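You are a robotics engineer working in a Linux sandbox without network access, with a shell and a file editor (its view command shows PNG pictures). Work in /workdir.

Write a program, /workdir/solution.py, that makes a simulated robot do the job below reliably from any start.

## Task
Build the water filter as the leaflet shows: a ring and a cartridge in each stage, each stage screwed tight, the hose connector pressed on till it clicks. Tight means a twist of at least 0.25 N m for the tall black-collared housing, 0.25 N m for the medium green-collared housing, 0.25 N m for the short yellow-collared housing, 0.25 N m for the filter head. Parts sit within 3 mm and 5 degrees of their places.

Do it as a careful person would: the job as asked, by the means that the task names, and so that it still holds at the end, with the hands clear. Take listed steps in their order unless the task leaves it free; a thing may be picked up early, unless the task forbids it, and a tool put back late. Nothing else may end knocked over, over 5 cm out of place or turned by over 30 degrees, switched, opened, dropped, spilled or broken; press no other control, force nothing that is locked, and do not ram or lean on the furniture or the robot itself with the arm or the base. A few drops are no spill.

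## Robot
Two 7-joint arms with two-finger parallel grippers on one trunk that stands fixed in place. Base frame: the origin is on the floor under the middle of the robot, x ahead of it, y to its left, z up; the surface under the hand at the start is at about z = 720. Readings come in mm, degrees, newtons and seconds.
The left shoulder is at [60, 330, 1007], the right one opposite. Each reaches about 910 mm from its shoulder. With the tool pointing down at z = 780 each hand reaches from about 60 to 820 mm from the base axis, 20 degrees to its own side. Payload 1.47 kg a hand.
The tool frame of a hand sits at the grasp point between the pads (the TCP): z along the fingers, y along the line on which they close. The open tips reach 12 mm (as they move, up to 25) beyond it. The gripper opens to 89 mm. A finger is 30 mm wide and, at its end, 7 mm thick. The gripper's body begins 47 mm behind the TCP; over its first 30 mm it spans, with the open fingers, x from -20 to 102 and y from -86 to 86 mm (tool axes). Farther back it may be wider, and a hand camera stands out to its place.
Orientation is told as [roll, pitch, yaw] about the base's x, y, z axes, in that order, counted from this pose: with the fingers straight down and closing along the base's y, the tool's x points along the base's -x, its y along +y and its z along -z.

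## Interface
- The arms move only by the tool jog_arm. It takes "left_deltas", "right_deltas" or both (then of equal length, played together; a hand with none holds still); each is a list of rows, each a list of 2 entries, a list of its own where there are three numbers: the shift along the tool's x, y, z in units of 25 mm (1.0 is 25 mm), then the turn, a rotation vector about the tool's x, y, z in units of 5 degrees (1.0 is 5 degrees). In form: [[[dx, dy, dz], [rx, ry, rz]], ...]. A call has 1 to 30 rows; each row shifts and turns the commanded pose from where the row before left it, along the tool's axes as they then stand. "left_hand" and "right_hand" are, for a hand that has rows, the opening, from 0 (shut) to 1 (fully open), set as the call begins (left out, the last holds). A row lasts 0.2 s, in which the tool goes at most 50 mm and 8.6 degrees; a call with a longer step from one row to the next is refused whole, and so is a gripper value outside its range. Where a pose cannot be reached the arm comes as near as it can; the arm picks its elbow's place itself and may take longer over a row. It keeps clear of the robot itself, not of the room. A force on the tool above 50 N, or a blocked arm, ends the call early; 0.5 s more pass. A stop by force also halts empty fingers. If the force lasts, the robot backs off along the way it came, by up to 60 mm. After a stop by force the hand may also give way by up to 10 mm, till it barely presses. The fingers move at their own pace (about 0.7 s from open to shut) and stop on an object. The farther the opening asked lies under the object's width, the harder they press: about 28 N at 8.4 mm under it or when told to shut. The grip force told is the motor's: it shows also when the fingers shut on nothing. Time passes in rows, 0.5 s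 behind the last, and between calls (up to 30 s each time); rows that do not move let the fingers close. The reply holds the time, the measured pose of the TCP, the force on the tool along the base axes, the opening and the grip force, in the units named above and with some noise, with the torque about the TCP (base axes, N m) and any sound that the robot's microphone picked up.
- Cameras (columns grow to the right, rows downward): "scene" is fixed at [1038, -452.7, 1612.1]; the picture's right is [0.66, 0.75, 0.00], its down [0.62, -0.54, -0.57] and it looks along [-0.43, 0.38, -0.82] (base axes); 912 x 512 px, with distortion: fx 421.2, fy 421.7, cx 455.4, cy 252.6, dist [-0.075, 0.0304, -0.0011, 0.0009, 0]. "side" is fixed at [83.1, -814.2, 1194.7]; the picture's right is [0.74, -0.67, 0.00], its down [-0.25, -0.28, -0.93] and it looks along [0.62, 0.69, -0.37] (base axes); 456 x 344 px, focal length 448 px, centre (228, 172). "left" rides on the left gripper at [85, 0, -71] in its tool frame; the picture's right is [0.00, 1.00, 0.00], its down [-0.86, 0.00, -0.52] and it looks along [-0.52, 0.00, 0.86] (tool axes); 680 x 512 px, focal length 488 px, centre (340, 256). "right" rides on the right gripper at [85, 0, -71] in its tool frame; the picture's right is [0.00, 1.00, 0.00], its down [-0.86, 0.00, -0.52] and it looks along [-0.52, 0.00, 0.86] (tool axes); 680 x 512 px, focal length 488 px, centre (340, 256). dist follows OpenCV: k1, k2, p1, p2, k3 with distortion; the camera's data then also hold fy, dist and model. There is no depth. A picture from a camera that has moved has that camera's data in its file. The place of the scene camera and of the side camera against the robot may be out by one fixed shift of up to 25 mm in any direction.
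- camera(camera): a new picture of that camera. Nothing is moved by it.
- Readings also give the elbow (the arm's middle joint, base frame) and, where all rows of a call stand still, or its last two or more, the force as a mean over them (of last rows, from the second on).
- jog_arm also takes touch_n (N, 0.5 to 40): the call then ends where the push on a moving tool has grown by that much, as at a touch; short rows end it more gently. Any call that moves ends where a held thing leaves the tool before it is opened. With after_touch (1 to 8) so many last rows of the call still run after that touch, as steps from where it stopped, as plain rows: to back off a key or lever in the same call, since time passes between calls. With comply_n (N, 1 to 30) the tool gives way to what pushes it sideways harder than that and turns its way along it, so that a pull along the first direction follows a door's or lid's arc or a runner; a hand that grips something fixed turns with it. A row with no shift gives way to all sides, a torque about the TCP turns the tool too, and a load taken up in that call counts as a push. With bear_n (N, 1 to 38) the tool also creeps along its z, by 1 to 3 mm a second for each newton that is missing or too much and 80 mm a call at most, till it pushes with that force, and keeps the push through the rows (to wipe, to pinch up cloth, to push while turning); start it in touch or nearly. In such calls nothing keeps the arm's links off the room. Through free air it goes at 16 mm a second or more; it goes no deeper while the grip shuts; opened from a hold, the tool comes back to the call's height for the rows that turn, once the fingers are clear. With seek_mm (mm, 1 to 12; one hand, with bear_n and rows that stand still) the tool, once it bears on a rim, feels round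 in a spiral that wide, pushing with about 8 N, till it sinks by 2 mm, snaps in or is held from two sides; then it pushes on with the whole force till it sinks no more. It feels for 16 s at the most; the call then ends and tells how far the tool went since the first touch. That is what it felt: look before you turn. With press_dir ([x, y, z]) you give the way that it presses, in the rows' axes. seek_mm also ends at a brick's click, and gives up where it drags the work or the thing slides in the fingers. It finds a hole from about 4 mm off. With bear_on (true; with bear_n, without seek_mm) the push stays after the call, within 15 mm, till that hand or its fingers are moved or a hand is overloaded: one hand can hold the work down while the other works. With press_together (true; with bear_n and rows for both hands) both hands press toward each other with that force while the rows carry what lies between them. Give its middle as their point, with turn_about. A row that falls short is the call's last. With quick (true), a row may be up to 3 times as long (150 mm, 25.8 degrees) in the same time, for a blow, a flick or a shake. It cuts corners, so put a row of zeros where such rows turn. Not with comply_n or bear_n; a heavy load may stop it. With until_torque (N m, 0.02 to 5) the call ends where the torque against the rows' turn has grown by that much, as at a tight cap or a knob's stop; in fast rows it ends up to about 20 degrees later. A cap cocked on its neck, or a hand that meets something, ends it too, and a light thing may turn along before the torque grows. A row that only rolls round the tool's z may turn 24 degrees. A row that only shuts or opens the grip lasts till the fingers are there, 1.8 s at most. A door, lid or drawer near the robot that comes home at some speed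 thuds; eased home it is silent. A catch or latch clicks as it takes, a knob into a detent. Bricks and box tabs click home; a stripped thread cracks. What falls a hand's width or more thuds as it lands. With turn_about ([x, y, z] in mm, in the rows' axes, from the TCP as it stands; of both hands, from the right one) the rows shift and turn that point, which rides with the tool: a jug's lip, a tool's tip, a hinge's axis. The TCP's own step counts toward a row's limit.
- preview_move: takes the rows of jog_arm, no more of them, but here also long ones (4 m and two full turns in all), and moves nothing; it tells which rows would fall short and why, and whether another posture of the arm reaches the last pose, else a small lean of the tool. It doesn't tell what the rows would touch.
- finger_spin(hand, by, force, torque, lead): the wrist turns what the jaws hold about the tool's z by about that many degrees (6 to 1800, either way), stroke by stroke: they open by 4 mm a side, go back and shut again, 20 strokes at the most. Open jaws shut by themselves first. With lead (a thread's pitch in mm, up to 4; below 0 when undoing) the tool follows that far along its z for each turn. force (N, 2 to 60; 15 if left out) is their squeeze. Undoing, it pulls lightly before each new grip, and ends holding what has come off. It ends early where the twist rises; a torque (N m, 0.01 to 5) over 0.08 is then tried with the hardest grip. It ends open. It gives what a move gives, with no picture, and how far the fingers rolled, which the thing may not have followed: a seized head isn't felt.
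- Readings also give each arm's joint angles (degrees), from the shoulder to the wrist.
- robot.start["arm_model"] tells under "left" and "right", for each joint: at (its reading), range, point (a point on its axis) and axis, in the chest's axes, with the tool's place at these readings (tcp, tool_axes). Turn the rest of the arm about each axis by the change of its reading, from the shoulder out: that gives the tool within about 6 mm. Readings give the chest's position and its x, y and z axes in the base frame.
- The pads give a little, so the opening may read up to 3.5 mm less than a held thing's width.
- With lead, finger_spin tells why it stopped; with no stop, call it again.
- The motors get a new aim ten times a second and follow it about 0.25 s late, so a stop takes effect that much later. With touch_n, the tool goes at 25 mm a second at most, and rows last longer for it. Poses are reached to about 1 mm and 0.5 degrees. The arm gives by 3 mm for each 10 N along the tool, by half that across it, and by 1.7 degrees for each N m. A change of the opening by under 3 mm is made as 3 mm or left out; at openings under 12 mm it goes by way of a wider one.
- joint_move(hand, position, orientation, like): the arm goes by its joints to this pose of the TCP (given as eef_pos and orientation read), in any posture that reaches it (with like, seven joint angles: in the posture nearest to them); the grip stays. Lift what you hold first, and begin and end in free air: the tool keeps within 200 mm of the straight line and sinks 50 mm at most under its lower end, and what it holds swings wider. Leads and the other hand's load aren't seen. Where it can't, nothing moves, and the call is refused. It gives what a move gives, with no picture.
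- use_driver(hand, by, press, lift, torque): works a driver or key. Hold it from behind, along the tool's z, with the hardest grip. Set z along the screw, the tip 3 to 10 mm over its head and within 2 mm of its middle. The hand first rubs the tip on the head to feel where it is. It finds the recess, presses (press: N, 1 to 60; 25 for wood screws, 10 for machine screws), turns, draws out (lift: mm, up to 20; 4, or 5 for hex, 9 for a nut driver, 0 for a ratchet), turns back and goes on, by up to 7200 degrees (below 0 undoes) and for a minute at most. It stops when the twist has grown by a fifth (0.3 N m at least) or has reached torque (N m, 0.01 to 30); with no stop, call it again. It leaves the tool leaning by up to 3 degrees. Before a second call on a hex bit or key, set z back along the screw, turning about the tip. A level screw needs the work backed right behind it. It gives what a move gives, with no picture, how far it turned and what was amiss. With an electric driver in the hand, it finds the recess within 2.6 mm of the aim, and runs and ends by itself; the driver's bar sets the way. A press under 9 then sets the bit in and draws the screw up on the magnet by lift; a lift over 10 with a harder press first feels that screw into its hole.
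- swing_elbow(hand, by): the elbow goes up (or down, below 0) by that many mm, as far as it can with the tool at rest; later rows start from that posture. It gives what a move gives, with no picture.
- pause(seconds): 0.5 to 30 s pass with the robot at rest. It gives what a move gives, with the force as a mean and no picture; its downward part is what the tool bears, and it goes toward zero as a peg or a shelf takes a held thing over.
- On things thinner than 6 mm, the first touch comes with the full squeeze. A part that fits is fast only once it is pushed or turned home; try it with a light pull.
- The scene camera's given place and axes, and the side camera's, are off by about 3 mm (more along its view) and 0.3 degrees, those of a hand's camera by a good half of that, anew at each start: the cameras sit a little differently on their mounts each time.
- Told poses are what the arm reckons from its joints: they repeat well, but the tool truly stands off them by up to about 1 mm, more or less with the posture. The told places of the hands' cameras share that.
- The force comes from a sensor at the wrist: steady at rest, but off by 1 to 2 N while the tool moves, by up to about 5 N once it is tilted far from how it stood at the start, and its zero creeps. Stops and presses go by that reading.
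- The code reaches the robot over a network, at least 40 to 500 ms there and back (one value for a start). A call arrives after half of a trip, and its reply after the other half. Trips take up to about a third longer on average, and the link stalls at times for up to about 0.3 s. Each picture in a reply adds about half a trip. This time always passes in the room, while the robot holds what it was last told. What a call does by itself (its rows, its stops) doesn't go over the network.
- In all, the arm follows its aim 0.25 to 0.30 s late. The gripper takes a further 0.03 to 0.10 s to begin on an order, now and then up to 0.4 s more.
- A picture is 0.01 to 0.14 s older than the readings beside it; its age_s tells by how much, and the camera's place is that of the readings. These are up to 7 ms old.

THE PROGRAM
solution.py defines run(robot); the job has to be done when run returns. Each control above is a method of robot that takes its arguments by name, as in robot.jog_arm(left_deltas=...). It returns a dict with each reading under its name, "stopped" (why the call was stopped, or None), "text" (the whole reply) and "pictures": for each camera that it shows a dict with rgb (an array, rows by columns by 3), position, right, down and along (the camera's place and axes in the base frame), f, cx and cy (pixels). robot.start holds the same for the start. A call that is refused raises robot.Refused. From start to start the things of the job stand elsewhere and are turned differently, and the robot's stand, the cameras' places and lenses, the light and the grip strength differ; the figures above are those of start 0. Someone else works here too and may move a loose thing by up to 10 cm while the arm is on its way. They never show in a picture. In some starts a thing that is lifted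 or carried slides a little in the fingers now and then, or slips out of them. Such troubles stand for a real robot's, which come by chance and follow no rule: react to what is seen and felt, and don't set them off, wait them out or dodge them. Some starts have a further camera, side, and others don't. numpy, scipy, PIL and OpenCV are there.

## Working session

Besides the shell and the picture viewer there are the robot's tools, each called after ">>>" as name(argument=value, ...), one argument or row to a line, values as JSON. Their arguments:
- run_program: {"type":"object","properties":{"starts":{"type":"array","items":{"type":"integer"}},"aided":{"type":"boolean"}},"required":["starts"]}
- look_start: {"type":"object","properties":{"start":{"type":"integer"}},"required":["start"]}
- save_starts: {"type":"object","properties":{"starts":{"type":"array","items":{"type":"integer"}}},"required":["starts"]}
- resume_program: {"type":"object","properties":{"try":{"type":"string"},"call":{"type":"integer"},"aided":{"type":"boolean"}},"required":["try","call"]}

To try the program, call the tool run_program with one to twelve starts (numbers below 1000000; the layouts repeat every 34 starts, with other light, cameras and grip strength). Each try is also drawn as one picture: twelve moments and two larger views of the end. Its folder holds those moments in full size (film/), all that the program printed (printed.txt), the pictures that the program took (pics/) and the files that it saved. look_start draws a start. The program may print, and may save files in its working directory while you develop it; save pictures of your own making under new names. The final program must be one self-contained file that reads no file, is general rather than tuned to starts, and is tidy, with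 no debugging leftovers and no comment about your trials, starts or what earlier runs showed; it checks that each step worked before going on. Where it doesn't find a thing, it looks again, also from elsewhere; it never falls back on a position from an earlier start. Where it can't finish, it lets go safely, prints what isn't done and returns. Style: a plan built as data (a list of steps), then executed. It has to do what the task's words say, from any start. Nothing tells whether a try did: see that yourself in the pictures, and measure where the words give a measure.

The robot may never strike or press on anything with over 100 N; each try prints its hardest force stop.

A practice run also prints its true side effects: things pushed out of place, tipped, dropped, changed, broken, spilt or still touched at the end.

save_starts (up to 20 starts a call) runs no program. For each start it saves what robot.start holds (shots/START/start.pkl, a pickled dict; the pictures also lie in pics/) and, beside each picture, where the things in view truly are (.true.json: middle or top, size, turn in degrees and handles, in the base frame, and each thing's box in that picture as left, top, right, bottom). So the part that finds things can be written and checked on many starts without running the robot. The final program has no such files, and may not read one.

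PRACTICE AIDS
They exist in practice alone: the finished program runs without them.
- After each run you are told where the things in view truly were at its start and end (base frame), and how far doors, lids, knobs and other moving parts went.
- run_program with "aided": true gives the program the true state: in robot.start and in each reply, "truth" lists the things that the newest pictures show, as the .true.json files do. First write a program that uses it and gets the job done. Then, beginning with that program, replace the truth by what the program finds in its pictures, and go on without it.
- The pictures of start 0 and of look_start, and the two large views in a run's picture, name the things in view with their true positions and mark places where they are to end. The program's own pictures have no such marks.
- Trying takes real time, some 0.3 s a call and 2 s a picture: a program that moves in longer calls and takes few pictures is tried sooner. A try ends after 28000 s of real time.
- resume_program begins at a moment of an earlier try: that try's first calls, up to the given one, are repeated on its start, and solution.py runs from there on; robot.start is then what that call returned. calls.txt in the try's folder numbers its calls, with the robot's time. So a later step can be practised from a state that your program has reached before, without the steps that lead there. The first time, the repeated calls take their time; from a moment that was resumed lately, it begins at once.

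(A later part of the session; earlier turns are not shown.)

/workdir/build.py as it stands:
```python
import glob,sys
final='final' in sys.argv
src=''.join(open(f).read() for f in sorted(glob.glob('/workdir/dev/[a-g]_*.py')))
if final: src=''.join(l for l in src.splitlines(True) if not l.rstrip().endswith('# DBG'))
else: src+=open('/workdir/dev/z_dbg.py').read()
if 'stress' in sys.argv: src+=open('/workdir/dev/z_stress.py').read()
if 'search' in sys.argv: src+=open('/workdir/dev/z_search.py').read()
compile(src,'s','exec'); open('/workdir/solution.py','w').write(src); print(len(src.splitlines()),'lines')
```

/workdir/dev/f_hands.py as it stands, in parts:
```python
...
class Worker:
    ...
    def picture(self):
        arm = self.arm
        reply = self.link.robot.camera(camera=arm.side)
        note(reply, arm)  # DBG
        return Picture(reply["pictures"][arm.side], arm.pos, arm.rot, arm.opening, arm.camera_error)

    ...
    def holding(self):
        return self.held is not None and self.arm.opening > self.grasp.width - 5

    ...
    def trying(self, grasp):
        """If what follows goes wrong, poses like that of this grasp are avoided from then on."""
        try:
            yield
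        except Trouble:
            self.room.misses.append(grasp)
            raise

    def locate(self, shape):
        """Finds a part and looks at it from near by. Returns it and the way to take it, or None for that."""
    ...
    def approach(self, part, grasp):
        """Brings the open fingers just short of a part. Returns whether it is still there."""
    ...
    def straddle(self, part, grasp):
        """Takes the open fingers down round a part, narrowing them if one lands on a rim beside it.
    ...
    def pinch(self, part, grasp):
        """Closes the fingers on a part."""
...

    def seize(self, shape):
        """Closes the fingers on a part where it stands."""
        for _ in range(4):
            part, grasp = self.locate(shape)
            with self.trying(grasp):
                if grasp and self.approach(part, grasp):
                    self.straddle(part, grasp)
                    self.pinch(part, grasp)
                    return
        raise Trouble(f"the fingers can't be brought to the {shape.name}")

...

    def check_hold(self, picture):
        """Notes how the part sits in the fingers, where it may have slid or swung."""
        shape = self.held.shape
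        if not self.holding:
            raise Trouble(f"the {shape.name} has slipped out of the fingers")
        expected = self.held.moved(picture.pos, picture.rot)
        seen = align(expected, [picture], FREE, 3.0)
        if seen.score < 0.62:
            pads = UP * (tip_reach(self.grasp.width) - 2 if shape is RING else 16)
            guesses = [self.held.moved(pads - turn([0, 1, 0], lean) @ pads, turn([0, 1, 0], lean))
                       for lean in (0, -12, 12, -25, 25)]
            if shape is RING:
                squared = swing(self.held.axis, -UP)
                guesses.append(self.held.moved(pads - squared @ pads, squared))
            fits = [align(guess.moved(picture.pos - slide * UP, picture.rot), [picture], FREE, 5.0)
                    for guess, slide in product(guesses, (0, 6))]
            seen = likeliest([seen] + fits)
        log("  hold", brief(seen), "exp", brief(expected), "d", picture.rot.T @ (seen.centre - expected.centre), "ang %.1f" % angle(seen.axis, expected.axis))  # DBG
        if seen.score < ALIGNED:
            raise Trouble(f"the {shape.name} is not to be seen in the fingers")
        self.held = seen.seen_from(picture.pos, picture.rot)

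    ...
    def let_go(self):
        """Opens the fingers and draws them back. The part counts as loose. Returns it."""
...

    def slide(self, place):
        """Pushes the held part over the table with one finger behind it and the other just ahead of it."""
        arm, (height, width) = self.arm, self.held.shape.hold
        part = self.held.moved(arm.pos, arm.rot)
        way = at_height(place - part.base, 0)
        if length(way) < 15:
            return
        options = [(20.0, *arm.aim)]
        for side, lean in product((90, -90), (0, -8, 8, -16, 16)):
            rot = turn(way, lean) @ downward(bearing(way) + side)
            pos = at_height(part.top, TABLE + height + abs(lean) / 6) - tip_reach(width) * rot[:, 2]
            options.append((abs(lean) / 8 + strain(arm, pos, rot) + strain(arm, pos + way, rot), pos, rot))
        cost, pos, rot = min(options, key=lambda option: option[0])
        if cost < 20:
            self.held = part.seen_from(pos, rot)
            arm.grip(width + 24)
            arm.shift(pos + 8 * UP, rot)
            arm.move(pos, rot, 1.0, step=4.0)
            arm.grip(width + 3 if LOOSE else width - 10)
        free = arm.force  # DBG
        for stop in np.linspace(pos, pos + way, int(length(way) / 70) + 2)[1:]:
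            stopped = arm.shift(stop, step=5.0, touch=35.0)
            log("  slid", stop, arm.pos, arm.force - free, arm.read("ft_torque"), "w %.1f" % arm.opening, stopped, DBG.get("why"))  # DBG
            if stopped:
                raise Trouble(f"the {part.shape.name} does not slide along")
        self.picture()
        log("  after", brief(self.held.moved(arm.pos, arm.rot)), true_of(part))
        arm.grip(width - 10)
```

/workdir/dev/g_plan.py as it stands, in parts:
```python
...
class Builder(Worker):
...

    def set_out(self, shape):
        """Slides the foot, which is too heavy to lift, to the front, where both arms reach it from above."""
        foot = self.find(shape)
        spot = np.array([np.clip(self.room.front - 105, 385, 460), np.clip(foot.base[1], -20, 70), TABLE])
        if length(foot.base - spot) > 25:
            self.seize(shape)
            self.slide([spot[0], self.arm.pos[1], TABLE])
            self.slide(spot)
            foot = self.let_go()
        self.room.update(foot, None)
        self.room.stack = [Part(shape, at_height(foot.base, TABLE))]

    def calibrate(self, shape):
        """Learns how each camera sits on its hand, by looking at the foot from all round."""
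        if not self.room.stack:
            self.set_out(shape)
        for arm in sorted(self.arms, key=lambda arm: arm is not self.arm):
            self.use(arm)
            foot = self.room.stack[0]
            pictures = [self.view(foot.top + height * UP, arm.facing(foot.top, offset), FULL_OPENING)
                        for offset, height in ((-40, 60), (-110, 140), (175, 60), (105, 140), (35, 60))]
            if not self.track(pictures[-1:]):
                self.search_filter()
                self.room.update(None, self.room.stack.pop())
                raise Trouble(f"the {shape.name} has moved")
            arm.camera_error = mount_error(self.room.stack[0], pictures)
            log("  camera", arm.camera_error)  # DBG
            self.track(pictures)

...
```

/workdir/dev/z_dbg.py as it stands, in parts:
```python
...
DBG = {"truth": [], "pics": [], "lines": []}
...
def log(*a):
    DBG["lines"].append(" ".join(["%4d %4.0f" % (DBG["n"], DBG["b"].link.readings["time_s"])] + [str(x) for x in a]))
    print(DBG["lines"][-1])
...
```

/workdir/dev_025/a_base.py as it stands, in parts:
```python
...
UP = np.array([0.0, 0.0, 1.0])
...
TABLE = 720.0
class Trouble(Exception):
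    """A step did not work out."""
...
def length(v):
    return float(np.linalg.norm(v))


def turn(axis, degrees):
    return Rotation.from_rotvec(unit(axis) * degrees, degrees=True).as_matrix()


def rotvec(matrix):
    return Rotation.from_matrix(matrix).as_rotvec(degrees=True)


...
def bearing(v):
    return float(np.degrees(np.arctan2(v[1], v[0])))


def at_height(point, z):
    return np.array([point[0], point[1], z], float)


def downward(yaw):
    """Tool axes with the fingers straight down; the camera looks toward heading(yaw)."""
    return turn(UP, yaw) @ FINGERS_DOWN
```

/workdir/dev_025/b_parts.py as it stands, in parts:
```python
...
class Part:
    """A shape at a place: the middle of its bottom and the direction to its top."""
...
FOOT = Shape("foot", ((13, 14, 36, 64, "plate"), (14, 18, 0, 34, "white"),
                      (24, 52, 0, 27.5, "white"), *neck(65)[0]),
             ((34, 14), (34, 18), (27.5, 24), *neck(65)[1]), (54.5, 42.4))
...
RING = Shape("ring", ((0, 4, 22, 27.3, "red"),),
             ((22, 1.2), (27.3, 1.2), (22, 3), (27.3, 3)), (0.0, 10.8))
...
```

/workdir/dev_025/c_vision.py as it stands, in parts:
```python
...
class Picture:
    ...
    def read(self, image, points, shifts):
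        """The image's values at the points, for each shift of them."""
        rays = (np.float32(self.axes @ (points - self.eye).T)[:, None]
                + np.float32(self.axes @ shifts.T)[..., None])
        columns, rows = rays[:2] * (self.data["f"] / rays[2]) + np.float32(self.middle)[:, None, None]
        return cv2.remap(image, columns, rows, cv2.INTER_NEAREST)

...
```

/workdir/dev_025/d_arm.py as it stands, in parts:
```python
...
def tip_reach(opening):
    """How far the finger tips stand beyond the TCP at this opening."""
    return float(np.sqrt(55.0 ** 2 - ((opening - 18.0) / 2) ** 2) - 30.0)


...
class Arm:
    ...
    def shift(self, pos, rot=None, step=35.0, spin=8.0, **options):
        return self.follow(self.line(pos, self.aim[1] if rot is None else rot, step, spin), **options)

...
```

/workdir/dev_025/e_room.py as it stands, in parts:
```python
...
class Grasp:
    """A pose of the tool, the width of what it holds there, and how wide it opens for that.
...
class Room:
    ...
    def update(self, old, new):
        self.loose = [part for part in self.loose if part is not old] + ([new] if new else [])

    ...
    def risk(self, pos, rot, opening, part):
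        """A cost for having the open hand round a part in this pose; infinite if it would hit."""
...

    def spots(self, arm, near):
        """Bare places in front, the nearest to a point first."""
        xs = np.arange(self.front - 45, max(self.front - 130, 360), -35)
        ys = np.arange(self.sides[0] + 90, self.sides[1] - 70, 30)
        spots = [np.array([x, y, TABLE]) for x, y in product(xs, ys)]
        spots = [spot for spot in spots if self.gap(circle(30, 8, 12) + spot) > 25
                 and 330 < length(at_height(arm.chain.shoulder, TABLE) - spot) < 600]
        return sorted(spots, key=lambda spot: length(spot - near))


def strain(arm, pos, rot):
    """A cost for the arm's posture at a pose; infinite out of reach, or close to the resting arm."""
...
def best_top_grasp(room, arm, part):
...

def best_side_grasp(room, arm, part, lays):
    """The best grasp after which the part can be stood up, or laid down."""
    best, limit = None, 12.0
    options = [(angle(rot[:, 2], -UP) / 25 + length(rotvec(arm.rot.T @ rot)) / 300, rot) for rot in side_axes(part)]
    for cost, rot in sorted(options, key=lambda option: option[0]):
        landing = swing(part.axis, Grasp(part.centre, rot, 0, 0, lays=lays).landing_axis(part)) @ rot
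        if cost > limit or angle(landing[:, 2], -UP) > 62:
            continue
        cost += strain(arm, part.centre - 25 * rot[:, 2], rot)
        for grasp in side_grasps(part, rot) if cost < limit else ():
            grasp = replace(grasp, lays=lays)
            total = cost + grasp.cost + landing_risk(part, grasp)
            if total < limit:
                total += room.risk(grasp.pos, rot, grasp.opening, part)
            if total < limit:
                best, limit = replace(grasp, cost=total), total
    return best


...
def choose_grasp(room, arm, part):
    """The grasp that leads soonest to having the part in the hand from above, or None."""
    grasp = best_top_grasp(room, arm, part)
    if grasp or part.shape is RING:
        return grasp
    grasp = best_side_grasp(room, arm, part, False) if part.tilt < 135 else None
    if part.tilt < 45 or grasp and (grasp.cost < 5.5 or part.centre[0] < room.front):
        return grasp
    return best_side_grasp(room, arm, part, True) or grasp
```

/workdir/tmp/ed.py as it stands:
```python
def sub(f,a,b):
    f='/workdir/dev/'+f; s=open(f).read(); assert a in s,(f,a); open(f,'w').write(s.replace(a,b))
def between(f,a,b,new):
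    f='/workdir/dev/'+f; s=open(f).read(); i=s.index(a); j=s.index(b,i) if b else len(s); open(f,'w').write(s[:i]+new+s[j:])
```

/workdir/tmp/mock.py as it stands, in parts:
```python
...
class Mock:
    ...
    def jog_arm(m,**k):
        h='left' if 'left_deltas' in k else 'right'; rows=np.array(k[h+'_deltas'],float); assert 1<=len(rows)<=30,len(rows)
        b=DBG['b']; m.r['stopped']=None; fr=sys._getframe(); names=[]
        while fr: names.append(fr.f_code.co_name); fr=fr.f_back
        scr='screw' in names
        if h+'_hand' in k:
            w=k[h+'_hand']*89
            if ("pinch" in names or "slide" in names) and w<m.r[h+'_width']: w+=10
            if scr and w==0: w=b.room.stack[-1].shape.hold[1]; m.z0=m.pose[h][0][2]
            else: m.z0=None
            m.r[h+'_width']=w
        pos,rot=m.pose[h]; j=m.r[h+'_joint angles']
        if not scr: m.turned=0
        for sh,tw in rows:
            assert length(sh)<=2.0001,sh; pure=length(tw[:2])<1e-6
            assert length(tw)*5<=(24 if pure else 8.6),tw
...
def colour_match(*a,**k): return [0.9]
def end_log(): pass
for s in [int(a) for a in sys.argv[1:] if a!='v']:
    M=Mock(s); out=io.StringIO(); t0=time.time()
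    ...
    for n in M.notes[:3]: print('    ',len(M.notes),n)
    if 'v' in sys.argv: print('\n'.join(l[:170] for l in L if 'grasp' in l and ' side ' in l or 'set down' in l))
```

```bash
cd /workdir; sed -n 6,22p runs/028_start73/printed.txt | cut -c1-260; sed -n 36,52p runs/028_start73/calls.txt | tr '\n' ';'; grep -h "after" runs/028_*/printed.txt | cut -c1-100
```

```text
  22   75   seen foot [657 167 751] t0 s0.91 err[ 1.3 -0.7 -0.9] T0 0.83 0.90 moved 3.1
  22   75   grasp left top cost 0.0 lean 0 w 42 
  27   82   last foot [657 167 751] t0 s0.96 err[ 1.4 -0.7 -0.9] T0 moved 0.1
  30   88   grip w 42.0 of 42.4 short -0.2 [-2.8 -0.7  0.6]
  35   98   slid [592.1 166.9 798.1] [596.9 168.1 796.6] [11.1  0.2 -1.2] [-0.   0.3 -0.1] w 41.6 False None
  36  102   slid [528.  166.7 798.1] [533.  167.3 796.7] [ 8.9 -0.6 -1.3] [ 0.  -0.2  0. ] w 41.6 False None
  37  105   slid [464.  166.4 798.1] [468.9 166.8 796.5] [10.5 -1.  -1.3] [-0.   0.1 -0. ] w 41.6 False None
  38  109   slid [399.9 166.2 798.1] [404.9 166.3 796.7] [11.2 -0.1 -1.8] [-0.1 -0.1 -0.1] w 41.6 False None
  39  109   after foot [405 166 750] t1 s0.91 err[  0.3 -18.   -2.3] T0 {'name': 'filter foot', 'centre': [405.0, 184.0, 752.0], 'size': [140.0, 130.0, 65.0], 'yaw': -76.0, 'tilt': 0, 'foot_top_z': [720.0, 785.0]}
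set_out foot: the left arm fell short of [405. 166. 798.]
  48  129 STEP set_out foot
  53  134   seen foot [403 183 751] t1 s0.86 err[-2.7 -0.4 -0.8] T0 0.77 0.88 moved 16.2
  53  134   grasp left top cost 0.2 lean 0 w 42 
  57  140   last foot [403 182 751] t1 s0.80 err[-2.5 -0.5 -0.8] T0 moved 0.2
  60  146   grip w 42.0 of 42.4 short -0.3 [0.3 3.6 0.7]
  65  155   slid [402.2 126.7 798.1] [402.7 131.6 796.2] [ 1.5 10.8 -0.3] [-0.2  0.  -0. ] w 42.0 False None
  66  158   slid [400.7  69.7 798.1] [402.7  74.9 796.1] [ 2.3 11.3  0. ] [ 0.2 -0.   0.2] w 41.6 False None
36 101.5 s jog_arm;37 105.1 s jog_arm;38 108.7 s jog_arm;39 108.8 s camera;40 110.0 s jog_arm;41 112.1 s jog_arm;42 115.5 s jog_arm;43 116.9 s jog_arm;44 118.6 s jog_arm;45 119.8 s jog_arm;46 121.0 s jog_arm;47 127.1 s jog_arm;48 128.9 s jog_arm;49 130.8 s jog_arm;50 132.0 s jog_arm;51 132.0 s camera;52 133.9 s jog_arm;  39   95   after foot [457  10 750] t1 s0.91 err[ 1.2  1.6 -1.6] T0 {'name': 'filter foot', 'centre
  36  113   after foot [388 -44 748] t1 s0.79 err[-0.9  0.  -4.4] T0 {'name': 'filter foot', 'centre
  43  126   after foot [387 -26 747] t1 s0.79 err[-0.5 -0.  -5.2] T0 {'name': 'filter foot', 'centre
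  39   91   after foot [394 173 750] t1 s0.85 err[ -0.5 -14.3  -1.8] T0 {'name': 'filter foot', 'cen
  38  118   after foot [439  88 751] t0 s0.88 err[-0.2 -6.9 -0.6] T0 {'name': 'filter foot', 'centre
  46  131   after foot [438  76 749] t0 s0.88 err[ 1.2 -0.6 -3.3] T0 {'name': 'filter foot', 'centre
  39  109   after foot [405 166 750] t1 s0.91 err[  0.3 -18.   -2.3] T0 {'name': 'filter foot', 'cen
  67  158   after foot [402  75 749] t1 s0.86 err[ 5.4  0.5 -2.8] T0 {'name': 'filter foot', 'centre
  38  106   after foot [452 -43 749] t1 s0.85 err[-0.3  6.3 -3.3] T0 {'name': 'filter foot', 'centre
  46  122   after foot [451 -28 746] t1 s0.85 err[ 2.8 -0.7 -5.6] T0 {'name': 'filter foot', 'centre
```

```bash
cd /workdir; cat > tmp/e.py <<'EOF'
exec(open('/workdir/tmp/ed.py').read())
between('f_hands.py','''
    def slide(self, place):''',None,'\n')
between('f_hands.py','    def seize(self, shape):','    def check_hold(self','''    def seize(self, part, grasp):
        """Closes the fingers on a part where it stands. Returns whether it was still there."""
        with self.trying(grasp):
            if self.approach(part, grasp):
                self.straddle(part, grasp)
                self.pinch(part, grasp)
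        return self.holding

    def take(self, shape):
        """Picks a part up."""
        for _ in range(4):
            part, grasp = self.locate(shape)
            if grasp and self.seize(part, grasp):
                self.arm.shift(self.arm.aim[0] + 28 * UP, step=7.0)
                self.check_hold(self.picture())
                return
        raise Trouble(f"the fingers can't be brought to the {shape.name}")

''')
between('g_plan.py','    def set_out(self, shape):','    def calibrate(self','''    def set_out(self, shape):
        """Slides the foot, which is too heavy to lift, to the front, where both arms reach it from above."""
        for _ in range(12):
            foot, grasp = self.locate(shape)
            way = self.room.next_push(foot)
            if grasp and not way.any():
                self.room.update(foot, None)
                self.room.stack = [Part(shape, at_height(foot.base, TABLE))]
                return
            if grasp and self.seize(foot, grasp):
                stopped = self.arm.shift(self.arm.aim[0] + way, step=5.0, touch=35.0)  # DBG
                log("  slid", way, self.arm.pos, self.arm.force, stopped and DBG["why"])  # DBG
                way = 0 * way  # DBG
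                self.arm.shift(self.arm.aim[0] + way, step=5.0, touch=35.0)
                self.let_go()
        raise Trouble(f"the {shape.name} does not slide to the front")

''')
sub('e_room.py','''    def spots(self, arm, near):''','''    def next_push(self, foot):
        """The foot's next move toward its place in front: first out from among the parts, then aside."""
        place = np.clip([self.front - 105, foot.base[1]], [385, -20], [460, 70])
        for axis, left in zip(np.eye(3), place - foot.base[:2]):
            if abs(left) > 15:
                return axis * left / np.ceil(abs(left) / 135)
        return np.zeros(3)

    def spots(self, arm, near):''')
sub('e_room.py','''def best_side_grasp(room''','''def best_pushing_grasp(room, arm, foot):
    """The best grasp of the foot's neck with one finger behind it; else it would roll out as it is pushed."""
    way, (height, width), options = room.next_push(foot), FOOT.hold, []
    for side, lean in product((90, -90), (0, -8, 8, -16, 16) if way.any() else ()):
        rot = turn(way, lean) @ downward(bearing(way) + side)
        pos = at_height(foot.top, TABLE + height + abs(lean) / 6) - tip_reach(width) * rot[:, 2]
        cost = (abs(lean) / 8 + room.risk(pos, rot, width + 16, foot) + length(rotvec(arm.rot.T @ rot)) / 200
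                + strain(arm, pos - 40 * rot[:, 2], rot) + strain(arm, pos + way, rot))
        if cost < np.inf:
            options.append(Grasp(pos, rot, width, width + 16, True, cost))
    return min(options, key=lambda grasp: grasp.cost, default=None)


def best_side_grasp(room''')
sub('e_room.py','''    grasp = best_top_grasp(room, arm, part)
    if grasp or part.shape is RING:''','''    grasp = part.shape is FOOT and best_pushing_grasp(room, arm, part) or best_top_grasp(room, arm, part)
    if grasp or part.shape is RING:''')
EOF
python3 tmp/e.py; tail -5 dev/f_hands.py | cat -A | cut -c1-80; sed -i 's/("pinch" in names or "slide" in names)/"pinch" in names/' tmp/mock.py
cat > tmp/mf.py <<'EOF'
import sys
src=open('/workdir/tmp/mock.py').read()
src=src.replace("def end_log(): pass","def end_log(): pass\nPLAN[2:]=[]").replace("    if 'v' in sys.argv:","    print('     ',*[' '.join(l.split()[3:9:1][:1]+l.split()[4:9:2]) if 'grasp' in l else l[l.index('['):l.index(']')+1].replace(' ','') for l in L if ' grasp ' in l or ' slid ' in l],sep=' | ')\n    if 'v' in sys.argv:")
exec(src)
EOF
export OMP_NUM_THREADS=1 OPENBLAS_NUM_THREADS=1; python3 tmp/mf.py $(seq 0 33) | cut -c1-200 | paste - - | sed 's/side: 0 | The filter is built.//; s/calls.*cpu [0-9]*//' | cut -c1-190
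```

```text
            self.lower(goal, rot, 14.0)$
            if self.height_over(goal) > 6:$
                raise Trouble(f"something is in the way of the {part.shape.name}
        self.let_go()$
$
0 t 111  	      | left top 0.0 0 | [-133.-0.-0.] | left top 0.0 0 | [-133.-0.-0.]
1 t 136  	      | left top 0.1 0 | [-117.5-0.-0.] | left top 0.4 0 | [-117.5-0.-0.] | left top 0.6 0 | [-0.-104.-0.]
2 t 111  	      | left top 0.0 0 | [-133.5-0.-0.] | left top 0.1 0 | [-133.5-0.-0.]
3 t 135  	      | left top 0.0 0 | [-124.5-0.-0.] | left top 0.1 0 | [-124.5-0.-0.] | left top 0.5 0 | [-0.-49.-0.]
4 t 110  	      | left top 0.0 0 | [-130.5-0.-0.] | left top 0.0 0 | [-130.5-0.-0.]
5 t 137  	      | left top 0.1 0 | [-128.-0.-0.] | left top 0.2 0 | [-128.-0.-0.] | left top 0.5 0 | [-0.-98.-0.]
6 t 131  	      | right top 0.3 0 | [-133.-0.-0.] | right top 0.3 0 | [-133.-0.-0.] | right top 0.3 0 | [0.24.0.]
7 t 135  	      | left top 0.0 0 | [-120.5-0.-0.] | left top 0.0 0 | [-120.5-0.-0.] | left top 0.4 0 | [-0.-37.-0.]
8 t 136  	      | left top 0.1 0 | [-107.5-0.-0.] | left top 0.1 0 | [-107.5-0.-0.] | left top 0.5 0 | [-0.-109.-0.]
9 t 130  	      | right top 0.3 0 | [-124.-0.-0.] | right top 0.3 0 | [-124.-0.-0.] | right top 0.5 0 | [0.19.0.]
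10 t 111  	      | left top 2.3 16 | [-134.-0.-0.] | left top 0.0 0 | [-134.-0.-0.]
11 t 110  	      | left top 0.0 0 | [-122.5-0.-0.] | left top 0.0 0 | [-122.5-0.-0.]
12 t 135  	      | left top 0.0 0 | [-124.-0.-0.] | left top 0.1 0 | [-124.-0.-0.] | left top 0.5 0 | [-0.-49.-0.]
13 t 135  	      | left top 0.0 0 | [-124.5-0.-0.] | left top 0.0 0 | [-124.5-0.-0.] | left top 0.4 0 | [-0.-52.-0.]
14 t 109  	      | left top 0.0 0 | [-120.-0.-0.] | left top 0.0 0 | [-120.-0.-0.]
15 t 110  	      | left top 0.0 0 | [-124.5-0.-0.] | left top 0.0 0 | [-124.5-0.-0.]
16 t 109  	      | left top 0.0 0 | [-108.-0.-0.] | left top 0.1 0 | [-108.-0.-0.]
17 t 135  	      | left top 0.0 0 | [-126.-0.-0.] | left top 0.1 0 | [-126.-0.-0.] | left top 0.4 0 | [-0.-45.-0.]
18 t 110  	      | left top 0.0 0 | [-124.5-0.-0.] | left top 0.0 0 | [-124.5-0.-0.]
19 t 130  	      | right top 0.3 0 | [-125.-0.-0.] | right top 0.3 0 | [-125.-0.-0.] | right top 0.3 0 | [0.23.0.]
20 t 110  	      | left top 0.0 0 | [-120.-0.-0.] | left top 0.1 0 | [-120.-0.-0.]
21 t 106  	      | right top 0.3 0 | [-117.5-0.-0.] | right top 0.3 0 | [-117.5-0.-0.]
22 t 106  	      | right top 0.3 0 | [-115.-0.-0.] | right top 0.3 0 | [-115.-0.-0.]
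23 t 106  	      | right top 0.3 0 | [-119.5-0.-0.] | right top 0.3 0 | [-119.5-0.-0.]
24 t 108  	      | left top 0.0 0 | [-109.5-0.-0.] | left top 0.0 0 | [-109.5-0.-0.]
25 t 136  	      | left top 0.1 0 | [-124.5-0.-0.] | left top 0.0 0 | [-124.5-0.-0.] | left top 0.5 0 | [-0.-63.-0.]
26 t 133  	      | left top 0.0 0 | [-92.3-0.-0.] | left top 0.0 0 | [-92.3-0.-0.] | left top 0.1 0 | [-92.3-0.-0.]
27 t 109  	      | left top 0.0 0 | [-115.5-0.-0.] | left top 0.0 0 | [-115.5-0.-0.]
28 t 134  	      | left top 0.0 0 | [-110.5-0.-0.] | left top 0.1 0 | [-110.5-0.-0.] | left top 0.4 0 | [-0.-47.-0.]
29 t 134  	      | left top 0.0 0 | [-107.-0.-0.] | left top 0.0 0 | [-107.-0.-0.] | left top 0.4 0 | [-0.-46.-0.]
30 t 110  	      | left top 0.0 0 | [-127.-0.-0.] | left top 0.0 0 | [-127.-0.-0.]
31 t 137  	      | left top 0.1 0 | [-118.-0.-0.] | left top 0.1 0 | [-118.-0.-0.] | left top 0.5 0 | [-0.-107.-0.]
32 t 109  	      | left top 0.0 0 | [-120.-0.-0.] | left top 0.0 0 | [-120.-0.-0.]
33 t 135  	      | left top 0.0 0 | [-121.-0.-0.] | left top 0.1 0 | [-121.-0.-0.] | left top 0.5 0 | [-0.-59.-0.]
```

```bash
cd /workdir; cat > tmp/e.py <<'EOF'
exec(open('/workdir/tmp/ed.py').read())
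sub('f_hands.py','''            if self.approach(part, grasp):
                self.straddle(part, grasp)
                self.pinch(part, grasp)
        return self.holding
''','''            if not self.approach(part, grasp):
                return False
            self.straddle(part, grasp)
            self.pinch(part, grasp)
        return True
''')
sub('f_hands.py','self.held is not None and self.arm.opening > self.grasp.width - 5','self.held is not None and abs(self.arm.opening - self.grasp.width) < 5')
EOF
python3 tmp/e.py; cat > tmp/slips.py <<'EOF'
import glob,re
for f in sorted(glob.glob('/workdir/runs/0[12]*/printed.txt')):
    L=open(f).read().splitlines(); last=None; n=0
    for i,l in enumerate(L):
        if ' grip w' in l: last=l; n+=1; k=i
        if last and ('held thing left' in l and ' ! ' in l or re.match(r'^[a-z].*slipped',l) and 'held thing' not in L[i-1] and 'held thing' not in L[i-2]):
            if any('DROP' in x for x in L[k:i]): continue
            t=[x for x in L[:i+1] if x[:4].strip().isdigit()][-1].split()
            hold=[x for x in L[k:i] if ' hold ' in x]
            nxt=next((x for x in L[i:i+8] if ' search ' in x or ' seen ' in x or 'survey' in x),'')
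            print(f.split('/')[3][:12],'pick',n,'w',last.split()[6],'dt',int(t[1])-int(last.split()[1]),'calls',int(t[0])-int(last.split()[0]),re.findall(r'row \d+',l)[:1],'thud' in l,'| holds',len(hold),hold[-1].split(None,3)[3][:24] if hold else '','->',nxt[10:46])
EOF
python3 tmp/slips.py
```

```text
015_start0 pick 5 w 42.4 dt 456 calls 295 ['row 5'] False | holds 2 tall [417  -1 873] t0 s0 -> 
015_start0 pick 5 w 42.4 dt 480 calls 307 ['row 3'] False | holds 2 tall [417  -1 873] t0 s0 -> 
017_start13 pick 14 w 10.8 dt 4 calls 3 ['row 7'] False | holds 1 ring [ 686 -171  766] t2 ->   search ring [ 651 -127  736] t9 s0
017_start13 pick 19 w 25.0 dt 1 calls 1 ['row 5'] False | holds 0  ->   search conn [ 508 -167  734] t90 s
018_start18 pick 12 w 10.8 dt 1 calls 1 ['row 3'] False | holds 0  ->   search ring [ 746 -148  739] t1 s0
018_start18 pick 18 w 32.0 dt 4 calls 3 ['row 7'] True | holds 1 mesh [ 552 -138  758] t1 ->   search mesh [ 556 -133  731] t2 s0
018_start18 pick 21 w 46.0 dt 7 calls 3 ['row 15'] False | holds 1 conn [ 870 -224  762] t9 ->   search conn [ 568 -256  734] t89 s
018_start20 pick 9 w 10.8 dt 1 calls 1 ['row 3'] False | holds 0  ->   search ring [ 635 -206  740] t1 s0
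018_start24 pick 1 w 42.4 dt 1 calls 1 ['row 6'] False | holds 0  ->   search foot [606  63 755] t1 s0.90
018_start24 pick 3 w 10.8 dt 5 calls 3 ['row 14'] False | holds 1 ring [ 562 -148  767] t2 ->   search ring [459  52 752] t35 s0.9
018_start27 pick 1 w 42.4 dt 6 calls 3 ['row 13'] False | holds 1 foot [621  71 777] t0 s0 ->   search foot [396  68 754] t1 s0.78
018_start30 pick 19 w 14.0 dt 4 calls 3 ['row 6'] False | holds 1 conn [ 473 -198  770] t0 ->   search conn [ 589 -101  742] t91 s
018_start31 pick 3 w 32.0 dt 6 calls 3 ['row 13'] False | holds 1 carb [750  25 782] t1 s0 ->   search carb [535 -23 737] t78 s0.6
018_start33 pick 1 w 42.4 dt 6 calls 3 ['row 10'] False | holds 1 foot [639 127 776] t1 s0 ->   search foot [493  90 755] t3 s0.79
019_start12 pick 1 w 42.4 dt 4 calls 3 ['row 5'] False | holds 1 foot [642 120 779] t1 s0 ->   search foot [645 121 756] t1 s0.96
019_start12 pick 2 w 42.4 dt 2 calls 1 ['row 6'] False | holds 0  ->   search foot [641 121 756] t1 s0.96
019_start15 pick 1 w 42.4 dt 4 calls 3 ['row 8'] False | holds 1 foot [695  56 767] t0 s0 ->   search foot [565  54 755] t0 s0.72
019_start16 pick 9 w 10.8 dt 1 calls 1 ['row 6'] False | holds 0  ->   search ring [ 642 -294  740] t1 s0
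019_start21 pick 6 w 42.4 dt 5 calls 3 ['row 7'] True | holds 1 tall [511 183 781] t0 s0 -> survey 11 of 11 tall [319 122 749] t
019_start3 pick 11 w 10.8 dt 3 calls 3 ['row 6'] False | holds 1 ring [ 550 -170  766] t1 ->   search ring [ 545 -177  740] t0 s0
019_start6 pick 11 w 32.0 dt 6 calls 3 ['row 9'] True | holds 1 zeol [590 -85 765] t89 s -> survey 9 of 9 zeol [494 -17 737] t89
020_start52 pick 2 w 10.8 dt 5 calls 3 ['row 8'] False | holds 1 ring [ 663 -149  766] t1 ->   search ring [560  16 722] t1 s1.07
020_start52 pick 8 w 10.8 dt 2 calls 1 ['row 5'] False | holds 0  ->   search ring [ 664 -231  739] t0 s0
020_start52 pick 21 w 46.0 dt 7 calls 3 ['row 15'] False | holds 1 conn [ 870 -225  762] t9 ->   search conn [ 590 -227  734] t91 s
020_start53 pick 1 w 42.4 dt 5 calls 3 ['row 4'] False | holds 1 foot [636 -42 780] t0 s0 ->   search foot [634 -38 751] t1 s0.80
020_start53 pick 2 w 42.4 dt 1 calls 1 ['row 5'] False | holds 0  ->   search foot [631 -39 751] t1 s0.81
020_start53 pick 3 w 42.4 dt 6 calls 3 ['row 8'] False | holds 1 foot [631 -40 779] t1 s0 ->   search foot [478 -28 751] t0 s0.77
020_start53 pick 5 w 10.8 dt 10 calls 6 ['row 1'] False | holds 2 ring [434 -33 803] t2 s0 ->   seen ring [396 -20 772] t1 s0.62 e
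020_start53 pick 22 w 10.8 dt 1 calls 1 ['row 3'] False | holds 0  ->   search ring [ 647 -324  739] t0 s0
020_start57 pick 1 w 42.4 dt 2 calls 1 ['row 6'] False | holds 0  ->   search foot [641 -22 750] t1 s0.74
020_start57 pick 5 w 42.4 dt 169 calls 94 ['row 3'] False | holds 2 tall [402 -60 874] t0 s0 ->   seen ring [ 555 -324  739] t1 s0.8
020_start57 pick 11 w 10.8 dt 1 calls 1 ['row 3'] False | holds 0  ->   search ring [ 639 -250  740] t0 s0
020_start57 pick 11 w 10.8 dt 26 calls 19 ['row 3'] False | holds 0  ->   seen ring [ 638 -250  739] t0 s0.8
020_start60 pick 6 w 10.8 dt 5 calls 3 ['row 10'] False | holds 1 ring [ 552 -271  765] t1 ->   search ring [ 487 -152  721] t0 s1
025_start51 pick 16 w 32.0 dt 5 calls 3 ['row 9'] True | holds 1 mesh [ 459 -228  758] t1 ->   search mesh [ 453 -123  737] t93 s
025_start51 pick 23 w 14.0 dt 2 calls 1 ['row 6'] False | holds 0  ->   search conn [ 423 -168  744] t0 s0
025_start55 pick 3 w 32.0 dt 6 calls 3 ['row 14'] False | holds 1 carb [ 751 -174  780] t1 ->   search carb [508 -26 749] t91 s0.6
025_start55 pick 15 w 10.8 dt 10 calls 5 ['row 6'] False | holds 2 ring [486 -49 951] t1 s0 ->   seen ring [448 -36 920] t2 s0.98 e
025_start66 pick 5 w 10.8 dt 2 calls 1 ['row 6'] False | holds 0  ->   search ring [ 557 -240  740] t1 s0
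026_start72 pick 15 w 10.8 dt 12 calls 7 ['row 3'] True | holds 1 ring [ 694 -225  764] t1 ->   search TEST ('h', 10) [ 31. -75.  
026_start77 pick 4 w 10.8 dt 5 calls 3 ['row 8'] False | holds 1 ring [ 614 -251  764] t1 ->   search ring [ 472 -103  727] t12 s
026_start77 pick 10 w 42.4 dt 2 calls 1 ['row 6'] False | holds 0  ->   search medi [700 127 754] t0 s0.92
```

```bash
cd /workdir; python3 build.py; export OMP_NUM_THREADS=1 OPENBLAS_NUM_THREADS=1; python3 tmp/mock.py 10 20 | cut -c1-150
```

```text
1971 lines
10 t 1227 calls 468 cpu 13 side: 4 | The filter is built.
20 t 1240 calls 468 cpu 12 side: 4 | The filter is built.
```

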